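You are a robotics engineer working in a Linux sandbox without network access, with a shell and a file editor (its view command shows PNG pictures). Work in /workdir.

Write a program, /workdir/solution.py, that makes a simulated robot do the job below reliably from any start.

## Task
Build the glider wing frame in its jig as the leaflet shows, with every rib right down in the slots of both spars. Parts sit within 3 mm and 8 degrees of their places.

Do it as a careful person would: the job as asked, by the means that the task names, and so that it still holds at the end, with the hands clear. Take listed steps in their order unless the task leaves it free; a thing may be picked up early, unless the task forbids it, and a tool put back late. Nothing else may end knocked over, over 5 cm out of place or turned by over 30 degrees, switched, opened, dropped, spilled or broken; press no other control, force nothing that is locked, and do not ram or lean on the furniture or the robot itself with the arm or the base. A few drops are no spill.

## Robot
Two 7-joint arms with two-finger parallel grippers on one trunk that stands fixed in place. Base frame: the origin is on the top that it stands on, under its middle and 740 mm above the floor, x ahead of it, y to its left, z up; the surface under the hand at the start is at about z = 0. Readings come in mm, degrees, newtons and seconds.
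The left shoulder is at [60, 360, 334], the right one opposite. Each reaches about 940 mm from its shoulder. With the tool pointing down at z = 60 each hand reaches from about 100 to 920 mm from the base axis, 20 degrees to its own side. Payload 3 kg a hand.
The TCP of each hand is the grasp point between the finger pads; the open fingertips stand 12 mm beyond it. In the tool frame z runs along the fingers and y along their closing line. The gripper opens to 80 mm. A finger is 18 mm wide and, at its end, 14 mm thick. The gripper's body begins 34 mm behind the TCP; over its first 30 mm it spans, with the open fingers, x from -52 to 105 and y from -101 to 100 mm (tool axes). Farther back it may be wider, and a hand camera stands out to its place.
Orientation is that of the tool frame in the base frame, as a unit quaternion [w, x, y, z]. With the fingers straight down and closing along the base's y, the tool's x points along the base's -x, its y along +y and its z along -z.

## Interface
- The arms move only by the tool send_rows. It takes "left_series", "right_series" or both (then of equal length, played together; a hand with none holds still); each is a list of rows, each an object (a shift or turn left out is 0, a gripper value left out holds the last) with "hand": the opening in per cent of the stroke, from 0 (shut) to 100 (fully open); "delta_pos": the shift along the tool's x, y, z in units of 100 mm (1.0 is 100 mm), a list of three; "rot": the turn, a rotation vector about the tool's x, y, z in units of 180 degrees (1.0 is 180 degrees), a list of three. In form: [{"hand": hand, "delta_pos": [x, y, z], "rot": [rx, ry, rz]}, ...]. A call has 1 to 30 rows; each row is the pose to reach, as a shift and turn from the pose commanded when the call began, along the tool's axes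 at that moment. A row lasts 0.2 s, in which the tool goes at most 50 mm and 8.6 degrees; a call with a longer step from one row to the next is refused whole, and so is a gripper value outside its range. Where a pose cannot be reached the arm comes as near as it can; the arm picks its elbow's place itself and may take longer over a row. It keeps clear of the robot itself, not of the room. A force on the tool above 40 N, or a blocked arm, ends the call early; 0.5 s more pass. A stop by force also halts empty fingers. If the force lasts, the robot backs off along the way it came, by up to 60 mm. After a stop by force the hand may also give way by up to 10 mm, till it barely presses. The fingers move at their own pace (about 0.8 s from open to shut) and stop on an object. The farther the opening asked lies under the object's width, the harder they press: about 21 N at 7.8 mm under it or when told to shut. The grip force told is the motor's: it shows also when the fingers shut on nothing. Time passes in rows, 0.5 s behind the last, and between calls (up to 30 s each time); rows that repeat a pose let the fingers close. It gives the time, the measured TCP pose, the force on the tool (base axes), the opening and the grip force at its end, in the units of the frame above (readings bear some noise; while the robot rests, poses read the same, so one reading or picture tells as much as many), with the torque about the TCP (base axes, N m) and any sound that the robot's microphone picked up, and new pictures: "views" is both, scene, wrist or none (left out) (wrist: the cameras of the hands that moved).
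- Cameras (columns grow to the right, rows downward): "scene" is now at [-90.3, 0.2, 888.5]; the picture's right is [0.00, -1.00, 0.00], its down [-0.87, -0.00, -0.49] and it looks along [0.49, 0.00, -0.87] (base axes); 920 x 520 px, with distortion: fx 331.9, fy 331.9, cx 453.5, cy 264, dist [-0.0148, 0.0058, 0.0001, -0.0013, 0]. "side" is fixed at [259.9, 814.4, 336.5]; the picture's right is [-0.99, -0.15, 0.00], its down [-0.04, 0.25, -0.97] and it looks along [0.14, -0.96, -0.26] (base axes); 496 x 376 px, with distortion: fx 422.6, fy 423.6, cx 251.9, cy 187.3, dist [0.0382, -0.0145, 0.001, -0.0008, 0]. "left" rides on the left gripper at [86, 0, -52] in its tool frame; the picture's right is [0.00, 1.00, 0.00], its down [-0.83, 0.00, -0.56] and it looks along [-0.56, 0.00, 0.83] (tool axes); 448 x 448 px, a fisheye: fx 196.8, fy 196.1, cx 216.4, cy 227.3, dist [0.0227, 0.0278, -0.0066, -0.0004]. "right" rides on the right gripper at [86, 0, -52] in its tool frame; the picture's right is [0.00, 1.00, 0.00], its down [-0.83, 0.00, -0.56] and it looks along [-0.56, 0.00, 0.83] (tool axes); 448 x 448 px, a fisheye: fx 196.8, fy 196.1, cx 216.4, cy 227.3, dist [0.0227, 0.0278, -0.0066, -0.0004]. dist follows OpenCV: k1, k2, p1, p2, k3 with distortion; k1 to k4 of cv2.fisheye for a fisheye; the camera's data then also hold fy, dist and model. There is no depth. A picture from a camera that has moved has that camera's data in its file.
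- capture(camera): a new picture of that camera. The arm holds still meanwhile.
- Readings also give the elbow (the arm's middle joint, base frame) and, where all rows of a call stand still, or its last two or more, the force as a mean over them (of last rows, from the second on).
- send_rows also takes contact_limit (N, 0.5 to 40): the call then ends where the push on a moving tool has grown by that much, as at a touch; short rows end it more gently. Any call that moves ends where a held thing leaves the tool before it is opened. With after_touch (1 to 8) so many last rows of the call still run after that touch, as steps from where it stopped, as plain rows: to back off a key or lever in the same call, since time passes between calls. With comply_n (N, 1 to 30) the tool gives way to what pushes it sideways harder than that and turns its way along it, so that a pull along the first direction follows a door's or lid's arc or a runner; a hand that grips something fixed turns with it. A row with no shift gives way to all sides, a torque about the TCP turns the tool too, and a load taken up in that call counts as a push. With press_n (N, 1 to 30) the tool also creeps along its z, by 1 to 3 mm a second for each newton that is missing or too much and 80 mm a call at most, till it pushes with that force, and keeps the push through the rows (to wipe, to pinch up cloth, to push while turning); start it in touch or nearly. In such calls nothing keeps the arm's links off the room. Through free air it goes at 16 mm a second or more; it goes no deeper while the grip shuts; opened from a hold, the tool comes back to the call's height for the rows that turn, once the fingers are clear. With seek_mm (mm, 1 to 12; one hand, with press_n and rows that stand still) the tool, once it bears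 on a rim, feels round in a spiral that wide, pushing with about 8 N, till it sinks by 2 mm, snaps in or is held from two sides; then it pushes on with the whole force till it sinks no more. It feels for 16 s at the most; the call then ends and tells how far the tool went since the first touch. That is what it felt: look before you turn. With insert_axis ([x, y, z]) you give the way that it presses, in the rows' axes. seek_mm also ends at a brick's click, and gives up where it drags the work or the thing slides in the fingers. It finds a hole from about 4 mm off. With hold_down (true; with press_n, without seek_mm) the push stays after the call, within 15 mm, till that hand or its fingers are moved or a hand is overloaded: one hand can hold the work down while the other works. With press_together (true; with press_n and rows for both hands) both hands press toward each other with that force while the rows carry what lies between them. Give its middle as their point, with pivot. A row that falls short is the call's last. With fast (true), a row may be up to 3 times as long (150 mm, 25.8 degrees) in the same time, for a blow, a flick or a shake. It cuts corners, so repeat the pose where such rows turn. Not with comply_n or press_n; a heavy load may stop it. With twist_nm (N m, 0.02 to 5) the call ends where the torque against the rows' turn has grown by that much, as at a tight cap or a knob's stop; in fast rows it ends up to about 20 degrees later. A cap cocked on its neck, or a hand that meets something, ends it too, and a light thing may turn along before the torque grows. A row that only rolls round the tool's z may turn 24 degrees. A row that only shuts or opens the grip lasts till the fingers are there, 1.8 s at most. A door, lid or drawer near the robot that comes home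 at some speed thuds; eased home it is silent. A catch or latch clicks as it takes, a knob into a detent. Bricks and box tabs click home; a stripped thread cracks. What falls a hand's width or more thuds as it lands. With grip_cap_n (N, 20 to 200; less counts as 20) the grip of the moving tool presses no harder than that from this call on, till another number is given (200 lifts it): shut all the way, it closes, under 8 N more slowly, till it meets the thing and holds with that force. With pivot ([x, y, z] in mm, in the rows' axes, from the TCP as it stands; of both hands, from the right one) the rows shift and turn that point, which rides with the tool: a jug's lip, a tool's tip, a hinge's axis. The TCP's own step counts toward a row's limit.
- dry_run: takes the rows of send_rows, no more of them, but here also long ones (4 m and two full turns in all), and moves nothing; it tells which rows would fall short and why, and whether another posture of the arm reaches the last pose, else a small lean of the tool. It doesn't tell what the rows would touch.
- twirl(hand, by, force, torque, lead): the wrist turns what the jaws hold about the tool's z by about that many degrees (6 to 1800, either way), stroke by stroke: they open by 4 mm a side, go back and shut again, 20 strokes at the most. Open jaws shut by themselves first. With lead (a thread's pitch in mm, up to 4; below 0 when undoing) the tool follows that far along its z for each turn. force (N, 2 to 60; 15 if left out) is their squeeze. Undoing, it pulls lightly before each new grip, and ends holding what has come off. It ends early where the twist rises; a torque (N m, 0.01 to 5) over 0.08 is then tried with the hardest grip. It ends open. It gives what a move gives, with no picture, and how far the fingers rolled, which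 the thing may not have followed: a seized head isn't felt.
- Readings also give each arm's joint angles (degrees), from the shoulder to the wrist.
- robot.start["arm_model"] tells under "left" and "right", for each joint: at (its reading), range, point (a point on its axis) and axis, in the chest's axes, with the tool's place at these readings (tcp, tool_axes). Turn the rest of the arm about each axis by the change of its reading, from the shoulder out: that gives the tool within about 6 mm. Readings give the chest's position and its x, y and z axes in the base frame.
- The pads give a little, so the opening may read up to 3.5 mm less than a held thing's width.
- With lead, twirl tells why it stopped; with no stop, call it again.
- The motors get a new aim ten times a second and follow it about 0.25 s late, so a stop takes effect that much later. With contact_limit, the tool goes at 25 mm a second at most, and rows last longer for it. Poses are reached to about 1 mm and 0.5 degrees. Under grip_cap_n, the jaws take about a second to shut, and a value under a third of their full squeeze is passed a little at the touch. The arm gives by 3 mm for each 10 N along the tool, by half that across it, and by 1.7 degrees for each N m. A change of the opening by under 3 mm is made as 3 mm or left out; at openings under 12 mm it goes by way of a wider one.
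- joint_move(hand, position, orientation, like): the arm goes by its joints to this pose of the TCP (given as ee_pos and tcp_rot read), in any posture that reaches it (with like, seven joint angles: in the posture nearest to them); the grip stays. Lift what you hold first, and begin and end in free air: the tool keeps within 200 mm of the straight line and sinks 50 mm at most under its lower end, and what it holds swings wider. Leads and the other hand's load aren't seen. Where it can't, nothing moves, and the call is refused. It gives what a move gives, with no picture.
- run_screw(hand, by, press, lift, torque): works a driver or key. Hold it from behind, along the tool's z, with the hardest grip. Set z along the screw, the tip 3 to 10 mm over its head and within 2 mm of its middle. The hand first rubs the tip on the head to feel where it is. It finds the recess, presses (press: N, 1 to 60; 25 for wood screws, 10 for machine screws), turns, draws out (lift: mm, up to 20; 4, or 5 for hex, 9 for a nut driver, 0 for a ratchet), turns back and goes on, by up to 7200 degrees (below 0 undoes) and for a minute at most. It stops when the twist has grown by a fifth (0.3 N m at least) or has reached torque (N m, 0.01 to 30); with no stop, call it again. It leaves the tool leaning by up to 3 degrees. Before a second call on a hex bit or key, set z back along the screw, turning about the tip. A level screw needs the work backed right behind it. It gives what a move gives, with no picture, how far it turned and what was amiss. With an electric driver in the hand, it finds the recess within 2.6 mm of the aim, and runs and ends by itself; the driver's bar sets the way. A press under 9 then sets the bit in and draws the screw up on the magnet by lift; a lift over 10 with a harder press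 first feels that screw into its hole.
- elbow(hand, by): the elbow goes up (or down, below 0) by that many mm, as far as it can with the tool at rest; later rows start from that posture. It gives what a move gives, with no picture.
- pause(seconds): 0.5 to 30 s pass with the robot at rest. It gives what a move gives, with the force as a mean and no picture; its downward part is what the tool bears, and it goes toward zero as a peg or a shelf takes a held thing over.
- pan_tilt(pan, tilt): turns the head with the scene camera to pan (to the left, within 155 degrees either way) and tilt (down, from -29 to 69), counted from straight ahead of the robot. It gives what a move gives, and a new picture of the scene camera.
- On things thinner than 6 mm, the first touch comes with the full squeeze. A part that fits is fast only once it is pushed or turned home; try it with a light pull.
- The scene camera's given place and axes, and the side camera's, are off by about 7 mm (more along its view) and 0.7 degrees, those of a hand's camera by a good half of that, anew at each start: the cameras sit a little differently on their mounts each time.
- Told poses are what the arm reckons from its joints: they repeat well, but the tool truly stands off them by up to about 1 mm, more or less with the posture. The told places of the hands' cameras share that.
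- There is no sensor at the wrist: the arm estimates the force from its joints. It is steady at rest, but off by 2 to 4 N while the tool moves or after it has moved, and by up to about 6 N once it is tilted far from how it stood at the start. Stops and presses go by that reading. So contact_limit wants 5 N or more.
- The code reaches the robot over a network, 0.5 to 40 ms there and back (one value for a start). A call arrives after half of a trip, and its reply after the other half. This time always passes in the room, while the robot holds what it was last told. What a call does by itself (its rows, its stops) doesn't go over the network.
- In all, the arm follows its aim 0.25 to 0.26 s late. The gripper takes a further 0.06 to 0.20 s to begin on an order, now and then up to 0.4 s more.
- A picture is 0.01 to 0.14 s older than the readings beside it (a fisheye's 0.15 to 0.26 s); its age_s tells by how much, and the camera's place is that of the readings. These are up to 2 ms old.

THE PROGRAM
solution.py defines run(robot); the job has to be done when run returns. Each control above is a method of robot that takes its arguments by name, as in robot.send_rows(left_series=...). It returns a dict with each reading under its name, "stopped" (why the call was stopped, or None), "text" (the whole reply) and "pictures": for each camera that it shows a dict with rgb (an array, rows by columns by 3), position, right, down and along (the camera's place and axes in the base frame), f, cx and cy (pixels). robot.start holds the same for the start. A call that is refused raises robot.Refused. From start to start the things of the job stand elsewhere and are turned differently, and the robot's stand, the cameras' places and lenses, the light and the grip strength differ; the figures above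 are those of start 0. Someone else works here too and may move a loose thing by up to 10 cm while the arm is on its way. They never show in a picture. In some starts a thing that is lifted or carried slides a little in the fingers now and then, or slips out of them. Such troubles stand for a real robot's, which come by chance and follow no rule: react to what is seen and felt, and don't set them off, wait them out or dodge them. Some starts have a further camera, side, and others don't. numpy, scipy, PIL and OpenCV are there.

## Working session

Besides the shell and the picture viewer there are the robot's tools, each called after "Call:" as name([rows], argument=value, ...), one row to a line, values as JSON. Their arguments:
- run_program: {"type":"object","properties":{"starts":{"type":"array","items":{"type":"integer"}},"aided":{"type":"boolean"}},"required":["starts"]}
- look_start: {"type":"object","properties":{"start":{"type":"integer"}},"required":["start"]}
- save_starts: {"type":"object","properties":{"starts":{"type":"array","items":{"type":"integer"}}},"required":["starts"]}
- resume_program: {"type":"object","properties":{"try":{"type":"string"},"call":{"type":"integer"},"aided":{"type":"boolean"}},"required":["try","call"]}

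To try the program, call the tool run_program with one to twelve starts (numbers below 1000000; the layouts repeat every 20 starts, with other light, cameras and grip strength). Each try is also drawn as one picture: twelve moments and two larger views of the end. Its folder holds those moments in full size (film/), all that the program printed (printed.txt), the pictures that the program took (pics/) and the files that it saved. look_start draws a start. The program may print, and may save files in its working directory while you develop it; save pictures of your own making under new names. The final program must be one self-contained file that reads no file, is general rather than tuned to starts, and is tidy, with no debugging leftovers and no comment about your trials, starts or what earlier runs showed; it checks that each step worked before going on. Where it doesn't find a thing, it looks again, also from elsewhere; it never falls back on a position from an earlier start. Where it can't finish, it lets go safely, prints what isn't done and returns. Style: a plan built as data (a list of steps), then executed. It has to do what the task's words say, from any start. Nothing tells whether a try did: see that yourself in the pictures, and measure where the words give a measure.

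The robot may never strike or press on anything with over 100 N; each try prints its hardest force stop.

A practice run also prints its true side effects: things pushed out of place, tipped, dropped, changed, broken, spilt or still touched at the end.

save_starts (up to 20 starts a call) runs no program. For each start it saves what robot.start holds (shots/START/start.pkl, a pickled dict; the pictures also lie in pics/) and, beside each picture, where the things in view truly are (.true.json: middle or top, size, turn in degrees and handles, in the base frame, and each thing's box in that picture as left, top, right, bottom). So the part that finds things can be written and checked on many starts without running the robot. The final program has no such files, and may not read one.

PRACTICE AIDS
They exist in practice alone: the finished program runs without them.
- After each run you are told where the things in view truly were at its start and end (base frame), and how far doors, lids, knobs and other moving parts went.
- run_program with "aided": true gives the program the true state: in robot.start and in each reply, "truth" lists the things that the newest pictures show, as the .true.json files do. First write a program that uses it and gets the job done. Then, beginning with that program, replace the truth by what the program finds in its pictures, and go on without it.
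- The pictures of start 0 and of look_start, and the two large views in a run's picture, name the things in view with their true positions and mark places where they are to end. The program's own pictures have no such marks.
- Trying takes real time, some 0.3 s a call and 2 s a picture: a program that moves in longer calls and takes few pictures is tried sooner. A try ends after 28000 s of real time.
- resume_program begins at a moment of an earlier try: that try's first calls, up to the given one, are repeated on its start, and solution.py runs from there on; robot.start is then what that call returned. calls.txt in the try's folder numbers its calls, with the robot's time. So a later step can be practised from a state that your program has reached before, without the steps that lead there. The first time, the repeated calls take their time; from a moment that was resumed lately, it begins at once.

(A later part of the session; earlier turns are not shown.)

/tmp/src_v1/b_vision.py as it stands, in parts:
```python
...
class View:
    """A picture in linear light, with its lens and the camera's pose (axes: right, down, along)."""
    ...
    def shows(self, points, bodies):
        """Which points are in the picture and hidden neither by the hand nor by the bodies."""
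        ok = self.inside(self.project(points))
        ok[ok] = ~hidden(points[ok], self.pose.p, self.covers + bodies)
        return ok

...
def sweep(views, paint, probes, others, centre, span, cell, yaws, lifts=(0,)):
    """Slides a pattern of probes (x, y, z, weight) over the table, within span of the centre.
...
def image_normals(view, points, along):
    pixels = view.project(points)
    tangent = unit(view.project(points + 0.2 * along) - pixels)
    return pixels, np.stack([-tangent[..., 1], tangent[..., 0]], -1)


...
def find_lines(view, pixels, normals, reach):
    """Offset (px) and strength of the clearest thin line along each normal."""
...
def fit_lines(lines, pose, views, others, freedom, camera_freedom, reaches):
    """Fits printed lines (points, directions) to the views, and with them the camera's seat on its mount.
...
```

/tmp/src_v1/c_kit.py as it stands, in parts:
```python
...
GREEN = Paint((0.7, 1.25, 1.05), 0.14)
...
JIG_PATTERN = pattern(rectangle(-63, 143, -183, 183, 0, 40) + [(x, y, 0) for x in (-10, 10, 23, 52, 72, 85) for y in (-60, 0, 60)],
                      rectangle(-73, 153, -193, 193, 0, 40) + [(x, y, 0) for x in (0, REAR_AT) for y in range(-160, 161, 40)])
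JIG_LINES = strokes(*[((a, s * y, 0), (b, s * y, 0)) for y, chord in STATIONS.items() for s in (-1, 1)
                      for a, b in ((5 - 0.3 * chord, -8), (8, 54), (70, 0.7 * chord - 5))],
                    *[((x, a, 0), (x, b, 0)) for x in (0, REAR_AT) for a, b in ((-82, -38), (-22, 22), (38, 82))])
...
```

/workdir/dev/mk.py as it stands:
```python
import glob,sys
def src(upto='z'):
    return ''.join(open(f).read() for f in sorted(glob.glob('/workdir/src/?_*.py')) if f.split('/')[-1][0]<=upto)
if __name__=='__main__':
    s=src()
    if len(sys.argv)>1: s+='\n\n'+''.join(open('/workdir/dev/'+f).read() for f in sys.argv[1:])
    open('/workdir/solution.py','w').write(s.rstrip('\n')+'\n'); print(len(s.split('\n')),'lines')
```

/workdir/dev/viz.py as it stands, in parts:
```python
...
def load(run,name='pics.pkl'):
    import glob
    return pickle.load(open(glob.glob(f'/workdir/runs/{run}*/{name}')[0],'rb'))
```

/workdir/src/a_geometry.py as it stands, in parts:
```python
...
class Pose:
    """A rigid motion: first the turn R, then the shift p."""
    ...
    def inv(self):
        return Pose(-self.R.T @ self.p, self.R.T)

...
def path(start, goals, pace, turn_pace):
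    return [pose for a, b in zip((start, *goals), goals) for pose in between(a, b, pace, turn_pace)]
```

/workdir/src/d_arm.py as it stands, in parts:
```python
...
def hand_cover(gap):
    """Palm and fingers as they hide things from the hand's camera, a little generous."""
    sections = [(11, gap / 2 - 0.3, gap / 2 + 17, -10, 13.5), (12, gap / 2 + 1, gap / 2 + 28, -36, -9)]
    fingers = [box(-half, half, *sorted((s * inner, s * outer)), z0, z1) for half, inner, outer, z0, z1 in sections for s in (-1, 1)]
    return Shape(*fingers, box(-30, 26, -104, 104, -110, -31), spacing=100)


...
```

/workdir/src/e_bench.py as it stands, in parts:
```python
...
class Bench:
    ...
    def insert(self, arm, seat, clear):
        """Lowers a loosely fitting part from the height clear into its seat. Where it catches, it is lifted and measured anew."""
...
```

View /workdir/runs/069_start76/film.png

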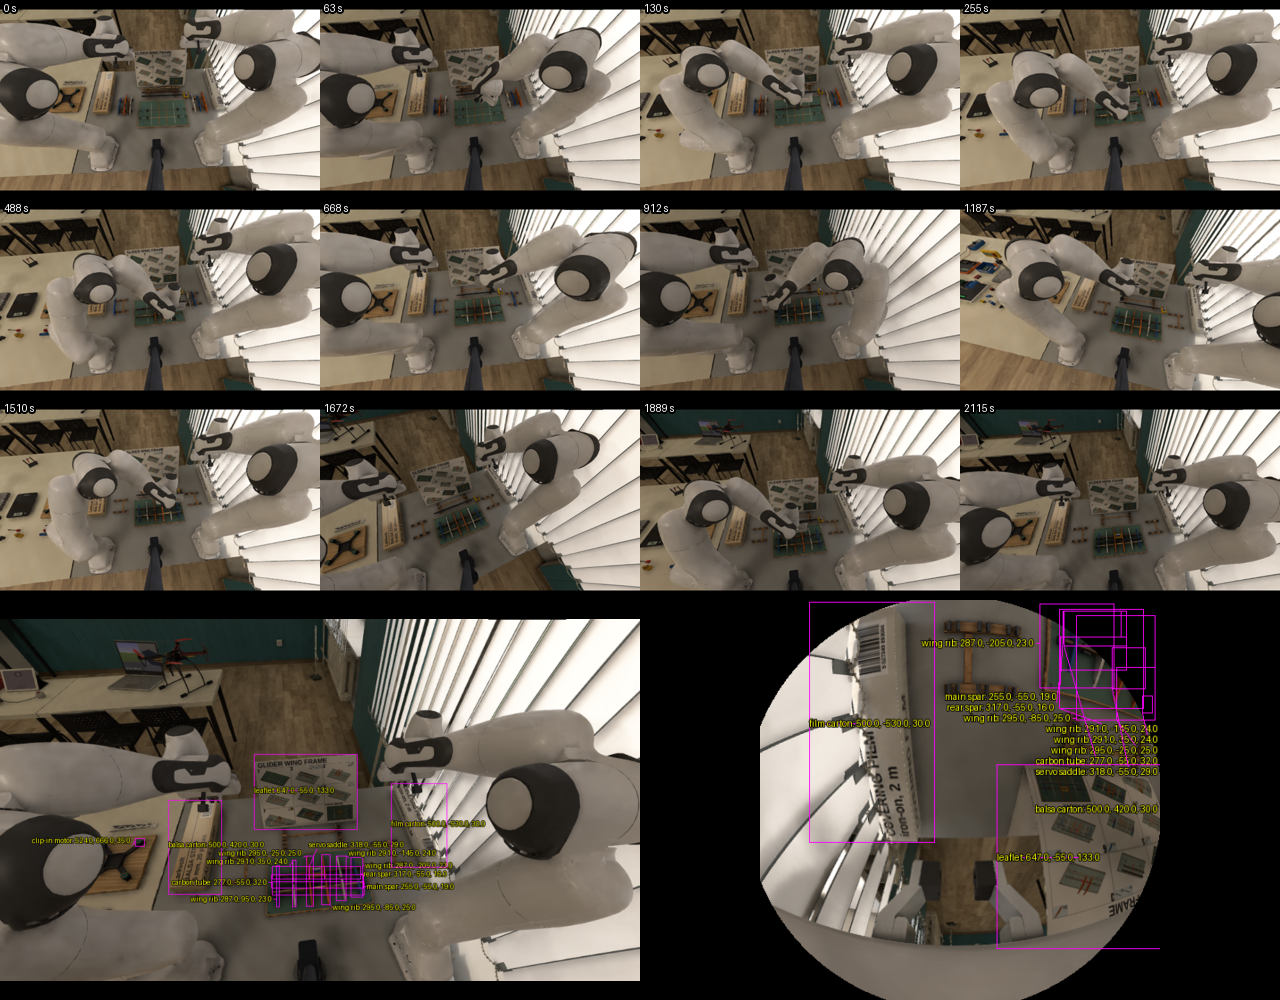

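```bash
cd /workdir && sed -n 1,22p runs/069_start76/log.txt | cut -c1-220; echo; grep -E "lines|bias|press 34" runs/069_start67/log.txt | cut -c1-220; echo; grep -E "lines|bias" runs/059_start76/log.txt | cut -c1-220 | head; cat dev/t47.py; awk '$1>=617 && $1<=628' runs/069_start76/trace.txt | cut -c1-220
```

```text
   0.0 STEP find the jig call 0 cpu 1
   1.1     lines v [0] [251.5 -56.5   9. ][-0. -0.  0.] step [-0.5   0.45  0.   -0.   -0.    0.01] share 1.00
   1.1 STEP draw the hands back call 1 cpu 1
   4.6 STEP find the leaflet call 3 cpu 1
   5.7   leaflet [548. -56.   0.][0. 0. 1.]
   5.7 STEP feel the board's height with the left hand call 4 cpu 2
  23.4     press 342,-57 -> 0.3 | 10.2/-1 7.9/-0 4.1/-0 1.8/0 0.3/5 0.3/6 0.3/8 1.0/0 | xy [0.6  0.13]
  24.5   bias [ 0.   0.  -0.3] mount [ 85.4  -0.9 -52.2][-34.2  -0.1  90.1]
  24.5 STEP calibrate the left hand's camera call 16 cpu 2
  39.8     lines v [1, 2, 3, 4] [254.8 -54.8   9. ][ 0.   0.  -0.2] step [-1.18  0.21 -0.    0.    0.   -0.68] share 0.99
  39.8   bias [ 0.   0.  -0.3] mount [ 87.9  -1.3 -51.7][-34.2   0.3  90.6]
  45.7 STEP feel the board's height with the right hand call 30 cpu 3
  59.3     press 345,-55 -> 0.7 | 12.2/-1 9.2/-0 6.6/0 3.5/0 0.7/0 0.7/8 2.5/-2 | xy [-0.12  0.22]
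  60.4   bias [ 0.   0.  -0.7] mount [ 85.3   0.8 -51.9][-34.2   0.   90.1]
  60.4 STEP calibrate the right hand's camera call 41 cpu 3
  77.1     lines v [5, 6, 7, 8] [254.8 -57.5   9. ][-0.   0.   1.4] step [ 1.5  -2.63 -0.   -0.    0.    1.58] share 0.79
  77.1   bias [ 0.01  2.64 -0.7 ] mount [ 83.7  -1.5 -48.8][-33.7  -1.   88.7]
  84.5 STEP calibrate the head's camera call 59 cpu 3
  85.5     lines v [9] [251.7 -56.4   9. ][-0.  -0.   0.1] step [-0.28  0.63  0.   -0.   -0.    0.08] share 1.00
  85.5     lines v [9] [254.8 -54.8   9. ][ 0.   0.  -0.2] step [-0.  0. -0. -0. -0. -0.] share 1.00
  85.5 STEP measure where the leaflet stands call 60 cpu 4
  86.8   leaflet [550. -56.   0.][0. 0. 0.]

   1.1     lines v [0] [256.5 -46.8   9. ][-0.  -0.   0.2] step [ 1.46  1.16  0.   -0.   -0.    0.24] share 1.00
  22.1     press 346,-46 -> 0.3 | 11.2/1 9.0/1 6.0/2 3.5/2 1.2/2 0.3/8 0.3/10 2.1/0 | xy [0.04 0.26]
  23.4   bias [ 0.   0.  -0.3] mount [ 85.6  -0.8 -51.9][-34.1  -0.   89.9]
  39.1     lines v [1, 2, 3, 4] [254.4 -55.1   9. ][ 0.   0.  -0.1] step [-2.12 -2.29 -0.    0.    0.   -0.29] share 1.00
  39.1   bias [ 0.   0.  -0.3] mount [ 85.9  -4.2 -54.6][-34.    0.1  90.3]
  58.5     press 344,-55 -> 0.6 | 11.2/1 8.4/-0 5.3/-1 1.9/-0 0.6/3 0.6/8 2.7/-1 | xy [ 0.25 -0.29]
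  59.9   bias [ 0.   0.  -0.6] mount [ 85.4   1.2 -51.8][-34.2  -0.   90. ]
  74.1     lines v [5, 6, 7, 8] [255.6 -55.2   9. ][ 0. -0. -0.] step [ -1.71 -12.02  -0.     0.    -0.     0.04] share 1.00
  74.1   bias [-1.28  0.02 -0.6 ] mount [ 90.2  -1.1 -57. ][-34.3   0.1  90. ]
  84.6     lines v [9] [257.1 -47.2   9. ][-0.  -0.   0.3] step [-0.93  0.83  0.   -0.   -0.    0.33] share 1.00
  84.6     lines v [9] [254.4 -55.1   9. ][ 0.   0.  -0.1] step [-0.  0.  0.  0. -0.  0.] share 1.00

   1.1     lines v [0] [251.5 -56.6   9. ][-0. -0.  0.] step [-0.47  0.37  0.   -0.   -0.    0.03] share 1.00
  21.6     lines v [1, 2, 3, 4] [254.7 -55.3   9. ][0.  0.  0.4] step [-1.27  1.37  0.04  0.    0.   -0.64] share 0.99
  21.6   bias [ 0.    0.   -0.04] mount [ 87.9  -1.4 -51.4][-34.3  -0.   90.1]
  41.6     lines v [5, 6, 7, 8] [254.4 -55.4   7.3][-0.  -0.  -0.2] step [ 1.14 -0.16 -1.75 -0.   -0.   -0.1 ] share 0.99
  41.6   bias [0.36 0.16 1.75] mount [ 84.2  -1.3 -45.9][-34.1  -0.1  90.2]
  51.0     lines v [9] [251.6 -56.4   9. ][-0. -0.  0.] step [-0.38  0.59  0.   -0.   -0.    0.04] share 1.00
  51.0     lines v [9] [254.7 -55.3   9. ][0.  0.  0.4] step [-0.  0.  0. -0. -0. -0.] share 1.00
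import sys,glob,re,json,pickle; sys.path.insert(0,'/workdir/dev')
import mk; exec(mk.src('d'))
np.set_printoptions(suppress=True,precision=2,linewidth=200)
def view(v):
    w=View(dict(position=v['p'],right=v['R'][:,0],down=v['R'][:,1],along=v['R'][:,2],f=v['focal'][0],fy=v['focal'][1],cx=v['centre'][0],cy=v['centre'][1],dist=v['dist'],model='fisheye',rgb=v['rgb']))
    tool=Pose(*v['tool'][:2]); w.covers=[(hand_cover(v['tool'][2]),tool)]; return w,tool
def rms(views,pose):
    out=[]
    for w in views:
        pts,al=(a[w.shows(pose(JIG_LINES[0]),[])] for a in JIG_LINES); px,n=image_normals(w,pose(pts),al@pose.R.T); o,s=find_lines(w,px,n,2); out+=list(o[(s>2)&(abs(o)<1)])
    return np.sqrt(np.mean(np.square(out))),len(out)
for d in sys.argv[1:]:
    D=pickle.load(open(d+'/dev.pkl','rb'))
    L=[l for l in open(d+'/log.txt') if ' lines v' in l and l.count(',')==3]
    for side,l in zip(('left','right'),L):
        idx=eval(re.search(r'v (\[.*?\])',l).group(1)); nums=re.findall(r'\[(.*?)\]',l); p=np.array(nums[1].split(),float); e=np.array(nums[2].split(),float)
        j=json.load(open(f'{d}/pics/000_{side}.json'))
        for z in (None,9.0,9.3):
            vs,tools=zip(*[view(D['views'][i]) for i in idx]); vs=list(vs)
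            pose=Pose((*p[:2],z or p[2]),turn(Z,e[2]))
            pose,share=fit_lines(JIG_LINES,pose,vs,[],(10,10,0 if z else 2,0,0,2),(4,4,4,.5,.5,.5),(3,2,2))
            m=tools[-1].inv()*vs[-1].pose
            print(d[5:],side,'jig',pose.p,'share %.2f'%share,'rms %.3f n %d'%rms(vs,pose),'mount',m.p,np.degrees(Rotation.from_matrix(m.R).as_euler('xyz')))
        vs,tools=zip(*[view(D['views'][i]) for i in idx]); vs=list(vs)
        pose=Pose((*p[:2],9),turn(Z,e[2]))
        for w,t in zip(vs,tools):
            fit_lines(JIG_LINES,pose,[w],[],np.zeros(6),(9,9,9,2,2,2),(4,3,2,2)); m=t.inv()*w.pose
            print('    view: mount',m.p,np.degrees(Rotation.from_matrix(m.R).as_euler('xyz')),'rms %.3f n %d'%rms([w],pose),'in base',t.R@(m.p-(t.inv()*view(D['views'][idx[0]])[0].pose).p*0-(tools[0].inv()*view(D['views'][idx[0]])[0].pose).p))
617 right 801.7 [256.5, 91.7, 69.0] [-0.071, 0.0, 0.997, 0.001] elbow [177.1, -206.9, 598.1] [44.5, 22.1, 19.4, 135.9, 0.4, 26.9, 62.4] [-0.6, 0.5, 1.0] 5.4
618 right 803.2 [257.1, 93.6, 63.2] [-0.071, 0.0, 0.997, 0.001] elbow [180.2, -203.0, 594.1] [44.8, 23.2, 19.1, 135.3, -0.1, 26.3, 62.7] [0.9, 0.9, 1.1] 5.4
619 right 804.1 [257.7, 93.6, 60.5] [-0.071, 0.0, 0.997, 0.001] elbow [181.0, -201.0, 592.0] [44.9, 23.6, 18.9, 135.2, -0.2, 26.0, 62.8] [1.2, 0.0, 1.6] 5.4
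620 right 805.0 [257.7, 93.9, 58.8] [-0.072, 0.0, 0.997, 0.001] elbow [182.2, -199.9, 590.8] [45.0, 23.9, 18.8, 135.1, -0.3, 25.9, 62.8] [0.2, -0.5, 5.4] 5.4
621 right 806.0 [257.8, 93.7, 57.7] [-0.072, 0.0, 0.997, 0.002] elbow [183.1, -200.2, 591.1] [45.1, 24.1, 18.7, 135.2, -0.4, 25.5, 62.9] [1.2, 0.8, 9.8] 5.4
622 right 806.9 [257.8, 94.0, 56.4] [-0.072, 0.0, 0.997, 0.002] elbow [183.1, -199.0, 590.1] [45.1, 24.3, 18.6, 135.1, -0.5, 25.4, 62.9] [1.3, 0.5, 13.6] 5.4
623 right 807.8 [257.8, 94.2, 55.6] [-0.072, -0.001, 0.997, 0.002] elbow [183.9, -198.0, 589.0] [45.1, 24.4, 18.6, 135.1, -0.5, 25.2, 62.8] [-0.7, 0.3, 17.3] 5.4
624 right 808.7 [257.8, 94.4, 55.1] [-0.072, -0.001, 0.997, 0.005] elbow [183.9, -198.0, 589.0] [45.0, 24.5, 18.7, 135.1, -0.4, 25.0, 62.7] [-1.0, 1.0, 22.2] 5.4
625 right 809.6 [257.8, 94.4, 54.8] [-0.072, -0.001, 0.997, 0.005] elbow [185.0, -197.9, 589.0] [44.9, 24.6, 18.8, 135.2, -0.3, 24.7, 62.5] [-0.6, 2.3, 24.4] 5.4
626 right 811.0 [257.7, 94.0, 55.6] [-0.072, 0.0, 0.997, 0.002] elbow [184.2, -197.9, 589.0] [45.1, 24.4, 18.6, 135.0, -0.4, 25.4, 62.8] [0.4, 0.1, 2.0] 5.4
627 right 812.7 [257.4, 93.3, 80.7] [-0.072, 0.0, 0.997, 0.001] elbow [172.0, -212.2, 603.1] [44.1, 20.5, 19.9, 135.8, 1.1, 28.5, 62.1] [0.5, 0.0, -0.4] 5.4
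628 right 813.6 [271.7, 103.3, 94.3] [-0.17, 0.002, 0.985, 0.001] elbow [195.9, -218.2, 595.1] [36.1, 23.3, 25.0, 128.5, 11.3, 40.5, 51.1] [-0.4, -2.7, 0.4] 5.4
```

```bash
cd /workdir && cat src/b_vision.py
```

```text
# ---------------------------------------------------------------- vision


@dataclass(frozen=True)
class Paint:
    """A colour: its tint under white light, and its brightness against the surroundings."""
    tint: tuple
    leeway: float
    darkest: float = 0.0
    brightest: float = 99.0

    @property
    def needs_light(self):
        """Whether it is told by being brighter than the table, which holds only on faces that look up."""
        return self.darkest > 1


class View:
    """A picture in linear light, with its lens and the camera's pose (axes: right, down, along)."""

    def __init__(self, picture):
        self.pose = Pose(picture['position'], np.c_[picture['right'], picture['down'], picture['along']])
        self.focal = np.array([picture['f'], picture.get('fy', picture['f'])])
        self.centre = np.array([picture['cx'], picture['cy']])
        self.dist = np.asarray(picture['dist'], float)
        self.fisheye = picture.get('model') == 'fisheye'
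        self.rgb = np.asarray(picture['rgb'], np.uint8)
        self.light = cv2.GaussianBlur((self.rgb.astype(np.float32) / 255) ** 2.2, (0, 0), 0.7) + 5e-4
        self.covers = []

    def project(self, points):
        x, y, z = np.moveaxis(self.pose.inv()(points), -1, 0)
        k = self.dist
        if self.fisheye:
            r = np.hypot(x, y) + 1e-9
            t = np.minimum(np.arctan2(r, z), 1.6)
            s = t * (1 + t**2 * (k[0] + t**2 * (k[1] + t**2 * (k[2] + t**2 * k[3])))) / r
            u, v = x * s, y * s
        else:
            x, y = (np.clip(c / np.maximum(z, 1.0), -2, 2) for c in (x, y))
            r2 = x * x + y * y
            s = 1 + r2 * (k[0] + r2 * (k[1] + r2 * k[4]))
            u = x * s + 2 * k[2] * x * y + k[3] * (r2 + 2 * x * x)
            v = y * s + k[2] * (r2 + 2 * y * y) + 2 * k[3] * x * y
        return np.stack([u, v], -1) * self.focal + self.centre

    def inside(self, pixels):
        height, width = self.rgb.shape[:2]
        ok = (pixels > 3).all(-1) & (pixels < (width - 4, height - 4)).all(-1)
        return ok & (np.linalg.norm(pixels - self.centre, axis=-1) < (1.1 if self.fisheye else 2) * self.focal[0])

    def shows(self, points, bodies):
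        """Which points are in the picture and hidden neither by the hand nor by the bodies."""
        ok = self.inside(self.project(points))
        ok[ok] = ~hidden(points[ok], self.pose.p, self.covers + bodies)
        return ok

    def read(self, pixels, image):
        """The image's values at these pixels, in the pixels' shape."""
        flat = pixels.reshape(-1, 2).astype(np.float32)
        grid = np.resize(flat, (len(flat) // 1024 + 1, 1024, 2))
        values = cv2.remap(image, grid, None, cv2.INTER_LINEAR, borderMode=cv2.BORDER_REPLICATE)
        return values.reshape(grid.shape[0] * 1024, -1)[:len(flat)].reshape(pixels.shape[:-1] + image.shape[2:])

    def likeness(self, paint):
        """An image, 0 to 1, of how much each pixel looks like the paint."""
        level = self.light.mean(2)
        tint = self.light / level[..., None]
        greyish = (np.ptp(tint, axis=2) < 0.8) & (tint[..., 1] < 1.1) & (level > 0.01) & (level < 0.8)
        tint = tint / np.median(tint[greyish], axis=0)
        tint = tint / tint.mean(2, keepdims=True) - 1
        wanted = np.array(paint.tint) - 1
        strength = np.clip(tint @ wanted / (wanted @ wanted + 1e-6), 0.65, 1.5)
        miss = np.linalg.norm(tint - strength[..., None] * wanted, axis=2)
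        window = 2 * int(70 * self.focal[0] / max(self.pose.p[2] * 1.2, 100)) + 1
        ground = np.where(greyish, level, np.median(level[greyish])) if paint.needs_light and self.fisheye else level.clip(0, 1)
        around = cv2.medianBlur((255 * ground ** (1 / 2.2)).astype(np.uint8), window)
        contrast = level / ((around / 255) ** 2.2 + 1e-3)
        lit = ramp(contrast, 0.7 * paint.darkest, paint.darkest + 1e-3) * ramp(-contrast, -1.8 * paint.brightest, -paint.brightest)
        return (lit * np.exp(-((miss / paint.leeway) ** 2))).astype(np.float32)

    def uncovered(self, bodies):
        """An image that is 0 where the hand or the bodies are, and 1 elsewhere."""
        height, width = self.rgb.shape[:2]
        pixels = np.stack(np.meshgrid(np.arange(1.0, width + 1, 3), np.arange(1.0, height + 1, 3)), -1)
        lens = cv2.fisheye if self.fisheye else cv2
        rays = lens.undistortPoints(((pixels - self.centre) / self.focal).reshape(-1, 1, 2), np.eye(3), self.dist)[:, 0]
        far = self.pose(2000 * unit(np.c_[rays, np.ones(len(rays))]))
        free = ~hidden(far, self.pose.p, self.covers + bodies).reshape(pixels.shape[:2])
        return cv2.erode(free.repeat(3, 0).repeat(3, 1)[:height, :width].astype(np.uint8), np.ones((3, 3), np.uint8))

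    def evidence(self, paint, bodies):
        """An image of three layers, all 0 on the bodies: for or against the paint, and twice the direction of edges as cosine and sine."""
        light = 116 * self.light / (cv2.GaussianBlur(self.light.mean(2), (0, 0), 4)[..., None] + 0.004) ** 0.55
        down, right = np.gradient(light, axis=(0, 1))
        double = ((right + 1j * down) ** 2).sum(2)
        double *= ramp(np.abs(double) ** 0.5, 1.5, 5) / (np.abs(double) + 1e-6)
        shown = self.uncovered(bodies) * self.inside(np.indices(double.shape[::-1]).T)
        return (np.dstack([self.likeness(paint) - 0.35, double.real, double.imag]) * shown[..., None]).astype(np.float32)


def sweep(views, paint, probes, others, centre, span, cell, yaws, lifts=(0,)):
    """Slides a pattern of probes (x, y, z, weight) over the table, within span of the centre.

    Returns the peaks, best first, as (score, pose).
    """
    images = [view.likeness(paint) * view.uncovered(others) for view in views]
    n, margin = int(span / cell), int(np.hypot(*probes[:, :2].T).max() / cell) + 2
    ticks = cell * np.arange(-n - margin, n + margin + 1)
    ground = np.stack(np.meshgrid(centre[0] + ticks, centre[1] + ticks, [0.0], indexing='ij'), -1)[:, :, 0]
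    layers = {}

    def layer(z):
        if z not in layers:
            pixels = [view.project(ground + z * Z) for view in views]
            inside = [view.inside(p) for view, p in zip(views, pixels)]
            total = sum(view.read(p, image) * ok for view, p, image, ok in zip(views, pixels, images, inside))
            layers[z] = (total / np.maximum(sum(inside), 1)).astype(np.float32)
        return layers[z]

    poses = list(itertools.product(lifts, yaws))
    best, which = np.full((2 * n + 1,) * 2, -9, np.float32), np.zeros((2 * n + 1,) * 2, int)
    for number, (lift, yaw) in enumerate(poses):
        score = np.zeros_like(best)
        cells = np.round(probes[:, :3] @ turn(Z, yaw).T[:, :2] / cell).astype(int) + margin
        for (i, j), (z, weight) in zip(cells, probes[:, 2:]):
            score = cv2.scaleAdd(layer(cell * round((z + lift) / cell))[i:i + 2 * n + 1, j:j + 2 * n + 1], weight, score)
        which[score > best] = number
        best = np.maximum(best, score)
    peaks = np.argwhere((best == cv2.dilate(best, np.ones((9, 9), np.uint8))) & (best > 0.1))
    found = []
    for i, j in sorted(peaks, key=lambda ij: -best[tuple(ij)])[:60]:
        lift, yaw = poses[which[i, j]]
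        found.append((float(best[i, j]), Pose(ground[i + margin, j + margin] + lift * Z, turn(Z, yaw))))
    return found


def settle(kind, pose, views, maps, spread, rounds):
    """Draws poses of a part about this one, round by round nearer to those in which it covers its paint and lies on edges.

    maps: what View.evidence() gives for each view. spread: how far each of the six steps, about the part's middle, may be off.
    Returns the merit and the pose.
    """
    draw, mean, scatter = np.random.default_rng(0), np.zeros(6), np.diag(np.square(spread))
    centred, shape, some = pose * Pose(kind.middle), kind.shape.crosswise(), slice(None, None, len(kind.shape.points) // 150 | 1)
    for _ in range(rounds):
        steps = draw.multivariate_normal(mean, scatter, 150)
        turns = (centred.R @ Rotation.from_rotvec(np.radians(steps[:, 3:])).as_matrix()).transpose(0, 2, 1)
        skin, edge = ((points - kind.middle) @ turns + centred(steps[:, None, :3]) for points in (kind.skin[0], shape.points[some]))
        facing = kind.skin[1] @ turns
        along, face_a, face_b = (vectors[some] @ turns for vectors in (shape.along, shape.face_a, shape.face_b))
        merit = 0.05 * edge[..., 2].min(1).clip(None, 0)
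        telling = ramp(facing[..., 2], 0.2, 0.6) if kind.paint.needs_light else 1
        for view, evidence in zip(views, maps):
            painted = telling * dot(facing, unit(view.pose.p - skin)).clip(0) * view.read(view.project(skin), evidence)[..., 0]
            a, b = (dot(face, unit(view.pose.p - edge)) > 0 for face in (face_a, face_b))
            pixels = view.project(edge)
            u, v = np.moveaxis(unit(view.project(edge + along) - pixels), -1, 0)
            _, cos, sin = np.moveaxis(view.read(pixels, evidence), -1, 0)
            weight = shape.weight[some] * ((a != b) + 0.3 * (a & b))
            merit += (3 * painted.mean(1) + (weight * ((v * v - u * u) * cos - 2 * u * v * sin)).sum(1) / weight.sum(1)) / len(views)
        best = np.argsort(-merit)[:20]
        mean, scatter = steps[best].mean(0), 0.7 * np.cov(steps[best].T) + 0.3 * scatter
    return merit[best].mean(), centred.nudged(mean) * Pose(-kind.middle)


def image_normals(view, points, along):
    pixels = view.project(points)
    tangent = unit(view.project(points + 0.2 * along) - pixels)
    return pixels, np.stack([-tangent[..., 1], tangent[..., 0]], -1)


def summit(values, steps, best):
    """Where each row of values peaks, to a fraction of a step, given the index best of its top."""
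    left, top, right = (values[np.arange(len(best)), best + i] for i in (-1, 0, 1))
    return steps[best] + 0.5 * (steps[1] - steps[0]) * ((left - right) / (left - 2 * top + right - 1e-9)).clip(-1, 1), top


def profiles(view, pixels, normals, steps):
    """The light along each normal, scaled so that its differences count about as grey levels do."""
    light = view.read(pixels[:, None] + normals[:, None] * steps[:, None], view.light)
    return 116 * light / (light.mean((1, 2), keepdims=True) + 0.004) ** 0.55


def edge_profiles(view, pixels, normals, reach):
    """Offsets (px) along the normals, the change of colour at each, and where that change peaks."""
    steps = np.arange(-reach - 1.0, reach + 1.01, 0.5)
    light = profiles(view, pixels, normals, steps)
    slope = np.linalg.norm(light[:, 2:] - light[:, :-2], axis=2)
    peaks = np.pad((slope[:, 1:-1] >= slope[:, :-2]) & (slope[:, 1:-1] >= slope[:, 2:]), ((0, 0), (1, 1)))
    return steps[1:-1], slope, peaks


def find_edges(view, pixels, normals, reach):
    """Offset (px) and strength of the best colour edge along each normal."""
    steps, slope, peaks = edge_profiles(view, pixels, normals, reach)
    merit = peaks * np.sqrt(slope) * np.exp(-0.5 * (steps / reach) ** 2)
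    offset, strength = summit(slope, steps, merit.argmax(1).clip(1))
    return offset, strength * peaks.any(1)


def find_lines(view, pixels, normals, reach):
    """Offset (px) and strength of the clearest thin line along each normal."""
    steps = np.arange(-reach - 4.0, reach + 4.01, 0.5)
    beside = normals[:, ::-1] * (1, -1)
    light = gaussian_filter1d(np.mean([profiles(view, pixels + s * beside, normals, steps) for s in (-1, 0, 1)], 0), 2, axis=1)
    mid = light[:, 7:-7]
    ridge = np.sqrt(((mid - light[:, :-14]) * (mid - light[:, 14:])).sum(2).clip(0))
    return summit(ridge, steps[7:-7], ridge[:, 1:-1].argmax(1) + 1)


def seen_edges(shape, pose, view, others):
    """The shape's edge points that the view shows.

    Returns their pixels, their outward normals, how far each of the six steps moves them along these,
    which of them lie on the silhouette, and their weights.
    """
    sight = unit(pose.inv()(view.pose.p) - shape.points)
    a, b = (sight * shape.face_a).sum(1), (sight * shape.face_b).sum(1)
    rim = (a > 0) != (b > 0)
    crease = (np.minimum(a, b) > 0.2) & ((shape.face_a * shape.face_b).sum(1) < 0.6)
    index = np.flatnonzero((rim | crease) & (np.abs((sight * shape.along).sum(1)) < 0.97))
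    index = index[view.shows(pose(shape.points[index] + 0.4 * sight[index]), [(shape, pose)] + others)]
    points = shape.points[index]
    pixels, normals = image_normals(view, pose(points), shape.along[index] @ pose.R.T)
    outward = view.project(pose(points + 0.1 * (shape.face_a + shape.face_b)[index])) - pixels
    normals[(normals * outward).sum(1) < 0] *= -1
    slope = [((view.project(pose.nudged(0.01 * e)(points)) - pixels) * normals).sum(1) / 0.01 for e in np.eye(6)]
    return pixels, normals, np.stack(slope, 1), rim[index], shape.weight[index]


def align(shape, paint, pose, views, others, spans, blur=1.0, doubt=0.01):
    """Tries a grid of steps, up to spans either way, for the shape that lies best on edges and round the paint.

    doubt is what a step to the end of a span costs.
    """
    count = min(41, int(3e4 ** (1 / np.count_nonzero(spans)))) | 1
    steps = np.array(list(itertools.product(*[np.linspace(-span, span, count if span else 1) for span in spans])), np.float32)
    score = -doubt * ((steps / np.maximum(spans, 1e-3)) ** 2).sum(1)
    for view in views:
        pixels, normals, slope, rim, worth = seen_edges(shape, pose, view, others)
        offsets, change, peaks = edge_profiles(view, pixels, normals, 40)
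        painted = view.read(pixels[:, None] + normals[:, None] * offsets[:, None], view.likeness(paint))
        enclosed = rim[:, None] * (np.roll(painted, 4, 1) - np.roll(painted, -4, 1))
        merit = gaussian_filter1d(5 * blur * peaks * ramp(change, 2, 8) + 0.5 * enclosed, 2 * blur, axis=1)
        for row, moves in zip(merit * worth[:, None], slope):
            score += np.interp(steps @ moves, offsets, row) / max(worth.sum(), 50)
    return pose.nudged(steps[score.argmax()])


def refine(shape, pose, views, others, freedom, reaches=(3, 2, 2, 1.5, 1.5)):
    """Fits the shape's edges to the views. freedom: how far each of the six steps may be off.

    Returns the pose and the share of its edges that the views bear out.
    """
    first, freedom = pose, np.maximum(np.asarray(freedom, float), 1e-3)
    for reach in reaches:
        found = []
        for view in views:
            pixels, normals, slope, _, worth = seen_edges(shape, pose, view, others)
            found.append((slope, worth, *find_edges(view, pixels, normals, reach)))
        slope, worth, offset, strength = map(np.concatenate, zip(*found))
        step, drift = np.zeros(6), first.to(pose)
        for _ in range(4):
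            miss = offset - slope @ step
            weight = worth * ramp(strength, 2, 10) / (1 + (miss / (0.25 * reach)) ** 2) ** 2
            step = np.linalg.solve((slope.T * weight) @ slope + np.diag(freedom**-2), (slope.T * weight) @ offset - drift / freedom**2)
        pose = pose.nudged(step)
    return pose, worth[(np.abs(miss) < 0.8) & (strength > 3)].sum() / max(worth.sum(), 20 * len(views))


def make_out(kind, views, guesses, masks, others):
    """Looks for a part, however it lies, within two hands' widths of the first of the guesses.

    Returns poses that it may have, the likeliest first, each with how well it fits.
    """
    maps = [view.evidence(kind.paint, masks) for view in views]
    coarse, fine = ([cv2.GaussianBlur(image, (0, 0), blur) for image in maps] for blur in (2.5, 1))
    peaks = []
    for probes, lifts, count in ((kind.bar, range(4, 50, 8), 4), (kind.pattern - (*kind.middle, 0), range(12, 45, 8), 6)):
        for _, peak in sweep(views, kind.paint, probes, masks, guesses[0](kind.middle), 150, 2, range(0, 180, 2), lifts)[:12]:
            if len(peaks) < count and all(np.linalg.norm(other.inv()(peak.p) * (0.3, 1, 0)) > 10 for other in peaks):
                peaks.append(peak)
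    poses = guesses + [peak * Pose(-R @ kind.middle, R) for peak in peaks for R in kind.tumbles]
    spread = np.array((8, 4, 4, 15, 500 / kind.length, 500 / kind.length))
    for images, scale, rounds, keep in ((coarse, 1, 2, 16), (coarse, 0.7, 4, 6)):
        fits = sorted((settle(kind, pose, views, images, scale * spread, rounds) for pose in poses), key=lambda fit: -fit[0])
        poses = []
        for _, pose in fits:
            if len(poses) < keep and not any(kind.alike(pose, other) for other in poses):
                poses.append(pose)
    fits = []
    for pose in poses:
        pose = align(kind.painted, kind.paint, pose, views, others + [(kind.shape, pose)], (20, 0, 0, 0, 0, 0))
        merit, pose = settle(kind, pose, views, fine, 0.3 * spread, 6)
        pose, share = refine(kind.shape.crosswise(), pose, views, others, np.r_[2, 2, 2, spread[3:] / 3])
        fits.append((pose, (share + merit) / 2))
    return sorted(fits, key=lambda fit: -fit[1])


def fit_lines(lines, pose, views, others, freedom, camera_freedom, reaches):
    """Fits printed lines (points, directions) to the views, and with them the camera's seat on its mount.

    The views' poses are corrected. Returns the pose and the share of the lines that was found.
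    """
    leeway = np.maximum(np.r_[freedom, camera_freedom], 1e-3)
    told = [view.pose for view in views]

    def settle(steps):
        for view, at in zip(views, told):
            view.pose = at.nudged(steps[6:])
        return pose.nudged(steps[:6])

    def misses(steps):
        at = settle(steps)
        return np.concatenate([((view.project(at(points)) - pixels) * normals).sum(1) * weight
                               for view, (points, pixels, normals, weight) in zip(views, found)] + [0.2 * steps / leeway])

    steps = np.zeros(12)
    for reach in reaches:
        at, found = settle(steps), []
        for view in views:
            points, along = (a[view.shows(at(lines[0]), others)] for a in lines)
            pixels, normals = image_normals(view, at(points), along @ at.R.T)
            offset, strength = find_lines(view, pixels, normals, reach)
            found.append((points, pixels + offset[:, None] * normals, normals, ramp(strength, 1, 4)))
        steps = least_squares(misses, steps, x_scale=leeway, loss='cauchy', f_scale=reach / 6, max_nfev=25).x
    matched = (np.abs(misses(steps)[:-12]) < 0.8) & (np.concatenate([f[3] for f in found]) > 0.5)
    return settle(steps), matched.sum() / max(len(matched), 50)
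```

```bash
cd /workdir/dev && cat > t49.py <<'E'
import sys,glob,re,json,pickle,time; sys.path.insert(0,'/workdir/dev')
import mk; exec(mk.src('d'))
np.set_printoptions(suppress=True,precision=2,linewidth=200)
def told_mount(d,side):
    j=json.load(open(f'{d}/pics/000_{side}.json'))
    return j
NOM=Pose((85.5,0,-52),Rotation.from_euler('xyz',(-34.2,0,90),degrees=True).as_matrix())
def view(v,mount=NOM):
    w=View(dict(position=v['p'],right=v['R'][:,0],down=v['R'][:,1],along=v['R'][:,2],f=v['focal'][0],fy=v['focal'][1],cx=v['centre'][0],cy=v['centre'][1],dist=v['dist'],model='fisheye',rgb=v['rgb']))
    tool=Pose(*v['tool'][:2]); w.covers=[(hand_cover(v['tool'][2]),tool)]; w.tool=tool
    if mount: w.pose=tool*mount
    return w
def rms(views,pose):
    out=[]
    for w in views:
        pts,al=(a[w.shows(pose(JIG_LINES[0]),[])] for a in JIG_LINES); px,n=image_normals(w,pose(pts),al@pose.R.T); o,s=find_lines(w,px,n,2); out.append(np.sqrt(np.mean(np.square(o[(s>2)&(abs(o)<1.5)]))))
    return np.array(out)
def M(m): return '%s %s'%(m.p,np.degrees(Rotation.from_matrix(m.R).as_euler('xyz')))
def calib_views(d):
    D=pickle.load(open(d+'/dev.pkl','rb'))
    L=[l for l in open(d+'/log.txt') if ' lines v' in l and l.count(',')==3]
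    return [[D['views'][i] for i in eval(re.search(r'v (\[.*?\])',l).group(1))] for l in L]
def show(tag,vs,pose,share): print('  %-22s'%tag,'jig',pose.p,'%.2f'%pose.yaw,'share %.2f'%share,'rms',rms(vs,pose),'mount',M(vs[-1].tool.inv()*vs[-1].pose))
if __name__=='__main__':
  for d in sys.argv[1:]:
    for side,raw in zip(('left','right'),calib_views(d)):
        print(d,side)
        for tag,zf in (('z fixed',0),('z free',2)):
            vs=[view(v) for v in raw]
            _,rough=sweep(vs,GREEN,JIG_PATTERN,[],(255,-55),50,1.5,np.arange(-4,4.1,.5),(9,))[0]
            pose,share=fit_lines(JIG_LINES,rough,vs,[],(10,10,zf,0,0,2),(4,4,4,.5,.5,.5),(12,6,3,2)); show(tag,vs,pose,share)
            pose=Pose((*pose.p[:2],9),pose.R)
            pose,share=fit_lines(JIG_LINES,pose,vs,[],(10,10,0,0,0,2),(4,4,4,.5,.5,.5),(6,3,2)); show('  then fixed',vs,pose,share)
E
python t49.py ../runs/069_start76 ../runs/059_start76 ../runs/069_start67
```

```text
../runs/069_start76 left
  z fixed                jig [254.82 -54.84   9.  ] -0.18 share 0.99 rms [0.11 0.12 0.1  0.18] mount [ 87.86  -1.31 -51.73] [-34.24   0.28  90.6 ]
    then fixed           jig [254.82 -54.84   9.  ] -0.18 share 0.99 rms [0.11 0.12 0.1  0.18] mount [ 87.86  -1.31 -51.73] [-34.24   0.28  90.61]
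  z free                 jig [254.8  -54.88   8.8 ] -0.16 share 0.99 rms [0.1  0.11 0.11 0.16] mount [ 87.96  -1.31 -51.5 ] [-34.28   0.26  90.59]
    then fixed           jig [254.82 -54.84   9.  ] -0.18 share 0.99 rms [0.11 0.12 0.1  0.18] mount [ 87.86  -1.31 -51.73] [-34.24   0.28  90.61]
../runs/069_start76 right
  z fixed                jig [254.81 -57.5    9.  ] 1.44 share 0.80 rms [0.14 0.55 0.5  0.8 ] mount [ 83.67  -1.55 -48.82] [-33.68  -0.97  88.71]
    then fixed           jig [254.81 -57.52   9.  ] 1.47 share 0.80 rms [0.14 0.54 0.5  0.8 ] mount [ 83.68  -1.57 -48.81] [-33.68  -0.98  88.68]
  z free                 jig [254.66 -56.37   6.92] 0.39 share 0.97 rms [0.24 0.47 0.18 0.32] mount [ 84.32  -1.58 -46.37] [-34.1   -0.41  89.71]
    then fixed           jig [254.81 -57.49   9.  ] 1.43 share 0.79 rms [0.14 0.55 0.5  0.8 ] mount [ 83.67  -1.55 -48.82] [-33.68  -0.97  88.72]
../runs/059_start76 left
  z fixed                jig [254.73 -55.29   9.  ] 0.39 share 0.99 rms [0.15 0.22 0.13 0.2 ] mount [ 87.92  -1.42 -51.31] [-34.34  -0.01  90.1 ]
    then fixed           jig [254.73 -55.29   9.  ] 0.38 share 0.99 rms [0.15 0.22 0.13 0.2 ] mount [ 87.92  -1.42 -51.31] [-34.34  -0.01  90.1 ]
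  z free                 jig [254.73 -55.28   9.04] 0.39 share 0.99 rms [0.15 0.22 0.13 0.2 ] mount [ 87.9   -1.42 -51.36] [-34.33  -0.01  90.09]
    then fixed           jig [254.73 -55.29   9.  ] 0.38 share 0.99 rms [0.15 0.22 0.13 0.2 ] mount [ 87.92  -1.42 -51.31] [-34.34  -0.01  90.1 ]
../runs/059_start76 right
  z fixed                jig [254.46 -55.9    9.  ] 0.17 share 0.88 rms [0.2  0.32 0.34 0.82] mount [ 83.57  -1.27 -47.99] [-33.7   -0.36  89.86]
    then fixed           jig [254.46 -55.92   9.  ] 0.19 share 0.88 rms [0.2  0.32 0.34 0.82] mount [ 83.57  -1.28 -47.99] [-33.7   -0.37  89.84]
  z free                 jig [254.37 -55.45   7.25] -0.20 share 0.99 rms [0.19 0.31 0.13 0.36] mount [ 84.22  -1.28 -45.95] [-34.07  -0.14  90.21]
    then fixed           jig [254.46 -55.9    9.  ] 0.16 share 0.89 rms [0.2  0.32 0.34 0.82] mount [ 83.56  -1.26 -47.99] [-33.69  -0.36  89.87]
../runs/069_start67 left
  z fixed                jig [254.35 -55.13   9.  ] -0.05 share 1.00 rms [0.11 0.17 0.09 0.17] mount [ 85.9   -4.18 -54.58] [-33.96   0.14  90.28]
    then fixed           jig [254.35 -55.13   9.  ] -0.05 share 1.00 rms [0.11 0.17 0.09 0.17] mount [ 85.9   -4.18 -54.58] [-33.96   0.14  90.28]
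  z free                 jig [254.34 -55.14   8.9 ] -0.06 share 1.00 rms [0.11 0.16 0.1  0.17] mount [ 85.95  -4.16 -54.46] [-33.99   0.14  90.29]
    then fixed           jig [254.35 -55.13   9.  ] -0.05 share 1.00 rms [0.11 0.17 0.09 0.17] mount [ 85.9   -4.18 -54.58] [-33.96   0.14  90.28]
../runs/069_start67 right
  z fixed                jig [255.63 -55.15   9.  ] -0.01 share 1.00 rms [0.09 0.13 0.12 0.19] mount [ 90.21  -1.11 -57.  ] [-34.34   0.05  89.96]
    then fixed           jig [255.63 -55.15   9.  ] -0.01 share 1.00 rms [0.09 0.13 0.12 0.19] mount [ 90.22  -1.11 -57.  ] [-34.34   0.05  89.95]
  z free                 jig [255.62 -55.13   8.82] -0.00 share 1.00 rms [0.09 0.13 0.11 0.17] mount [ 90.31  -1.14 -56.78] [-34.38   0.06  89.95]
    then fixed           jig [255.63 -55.15   9.  ] -0.01 share 1.00 rms [0.09 0.13 0.12 0.19] mount [ 90.22  -1.11 -57.  ] [-34.34   0.05  89.95]
```

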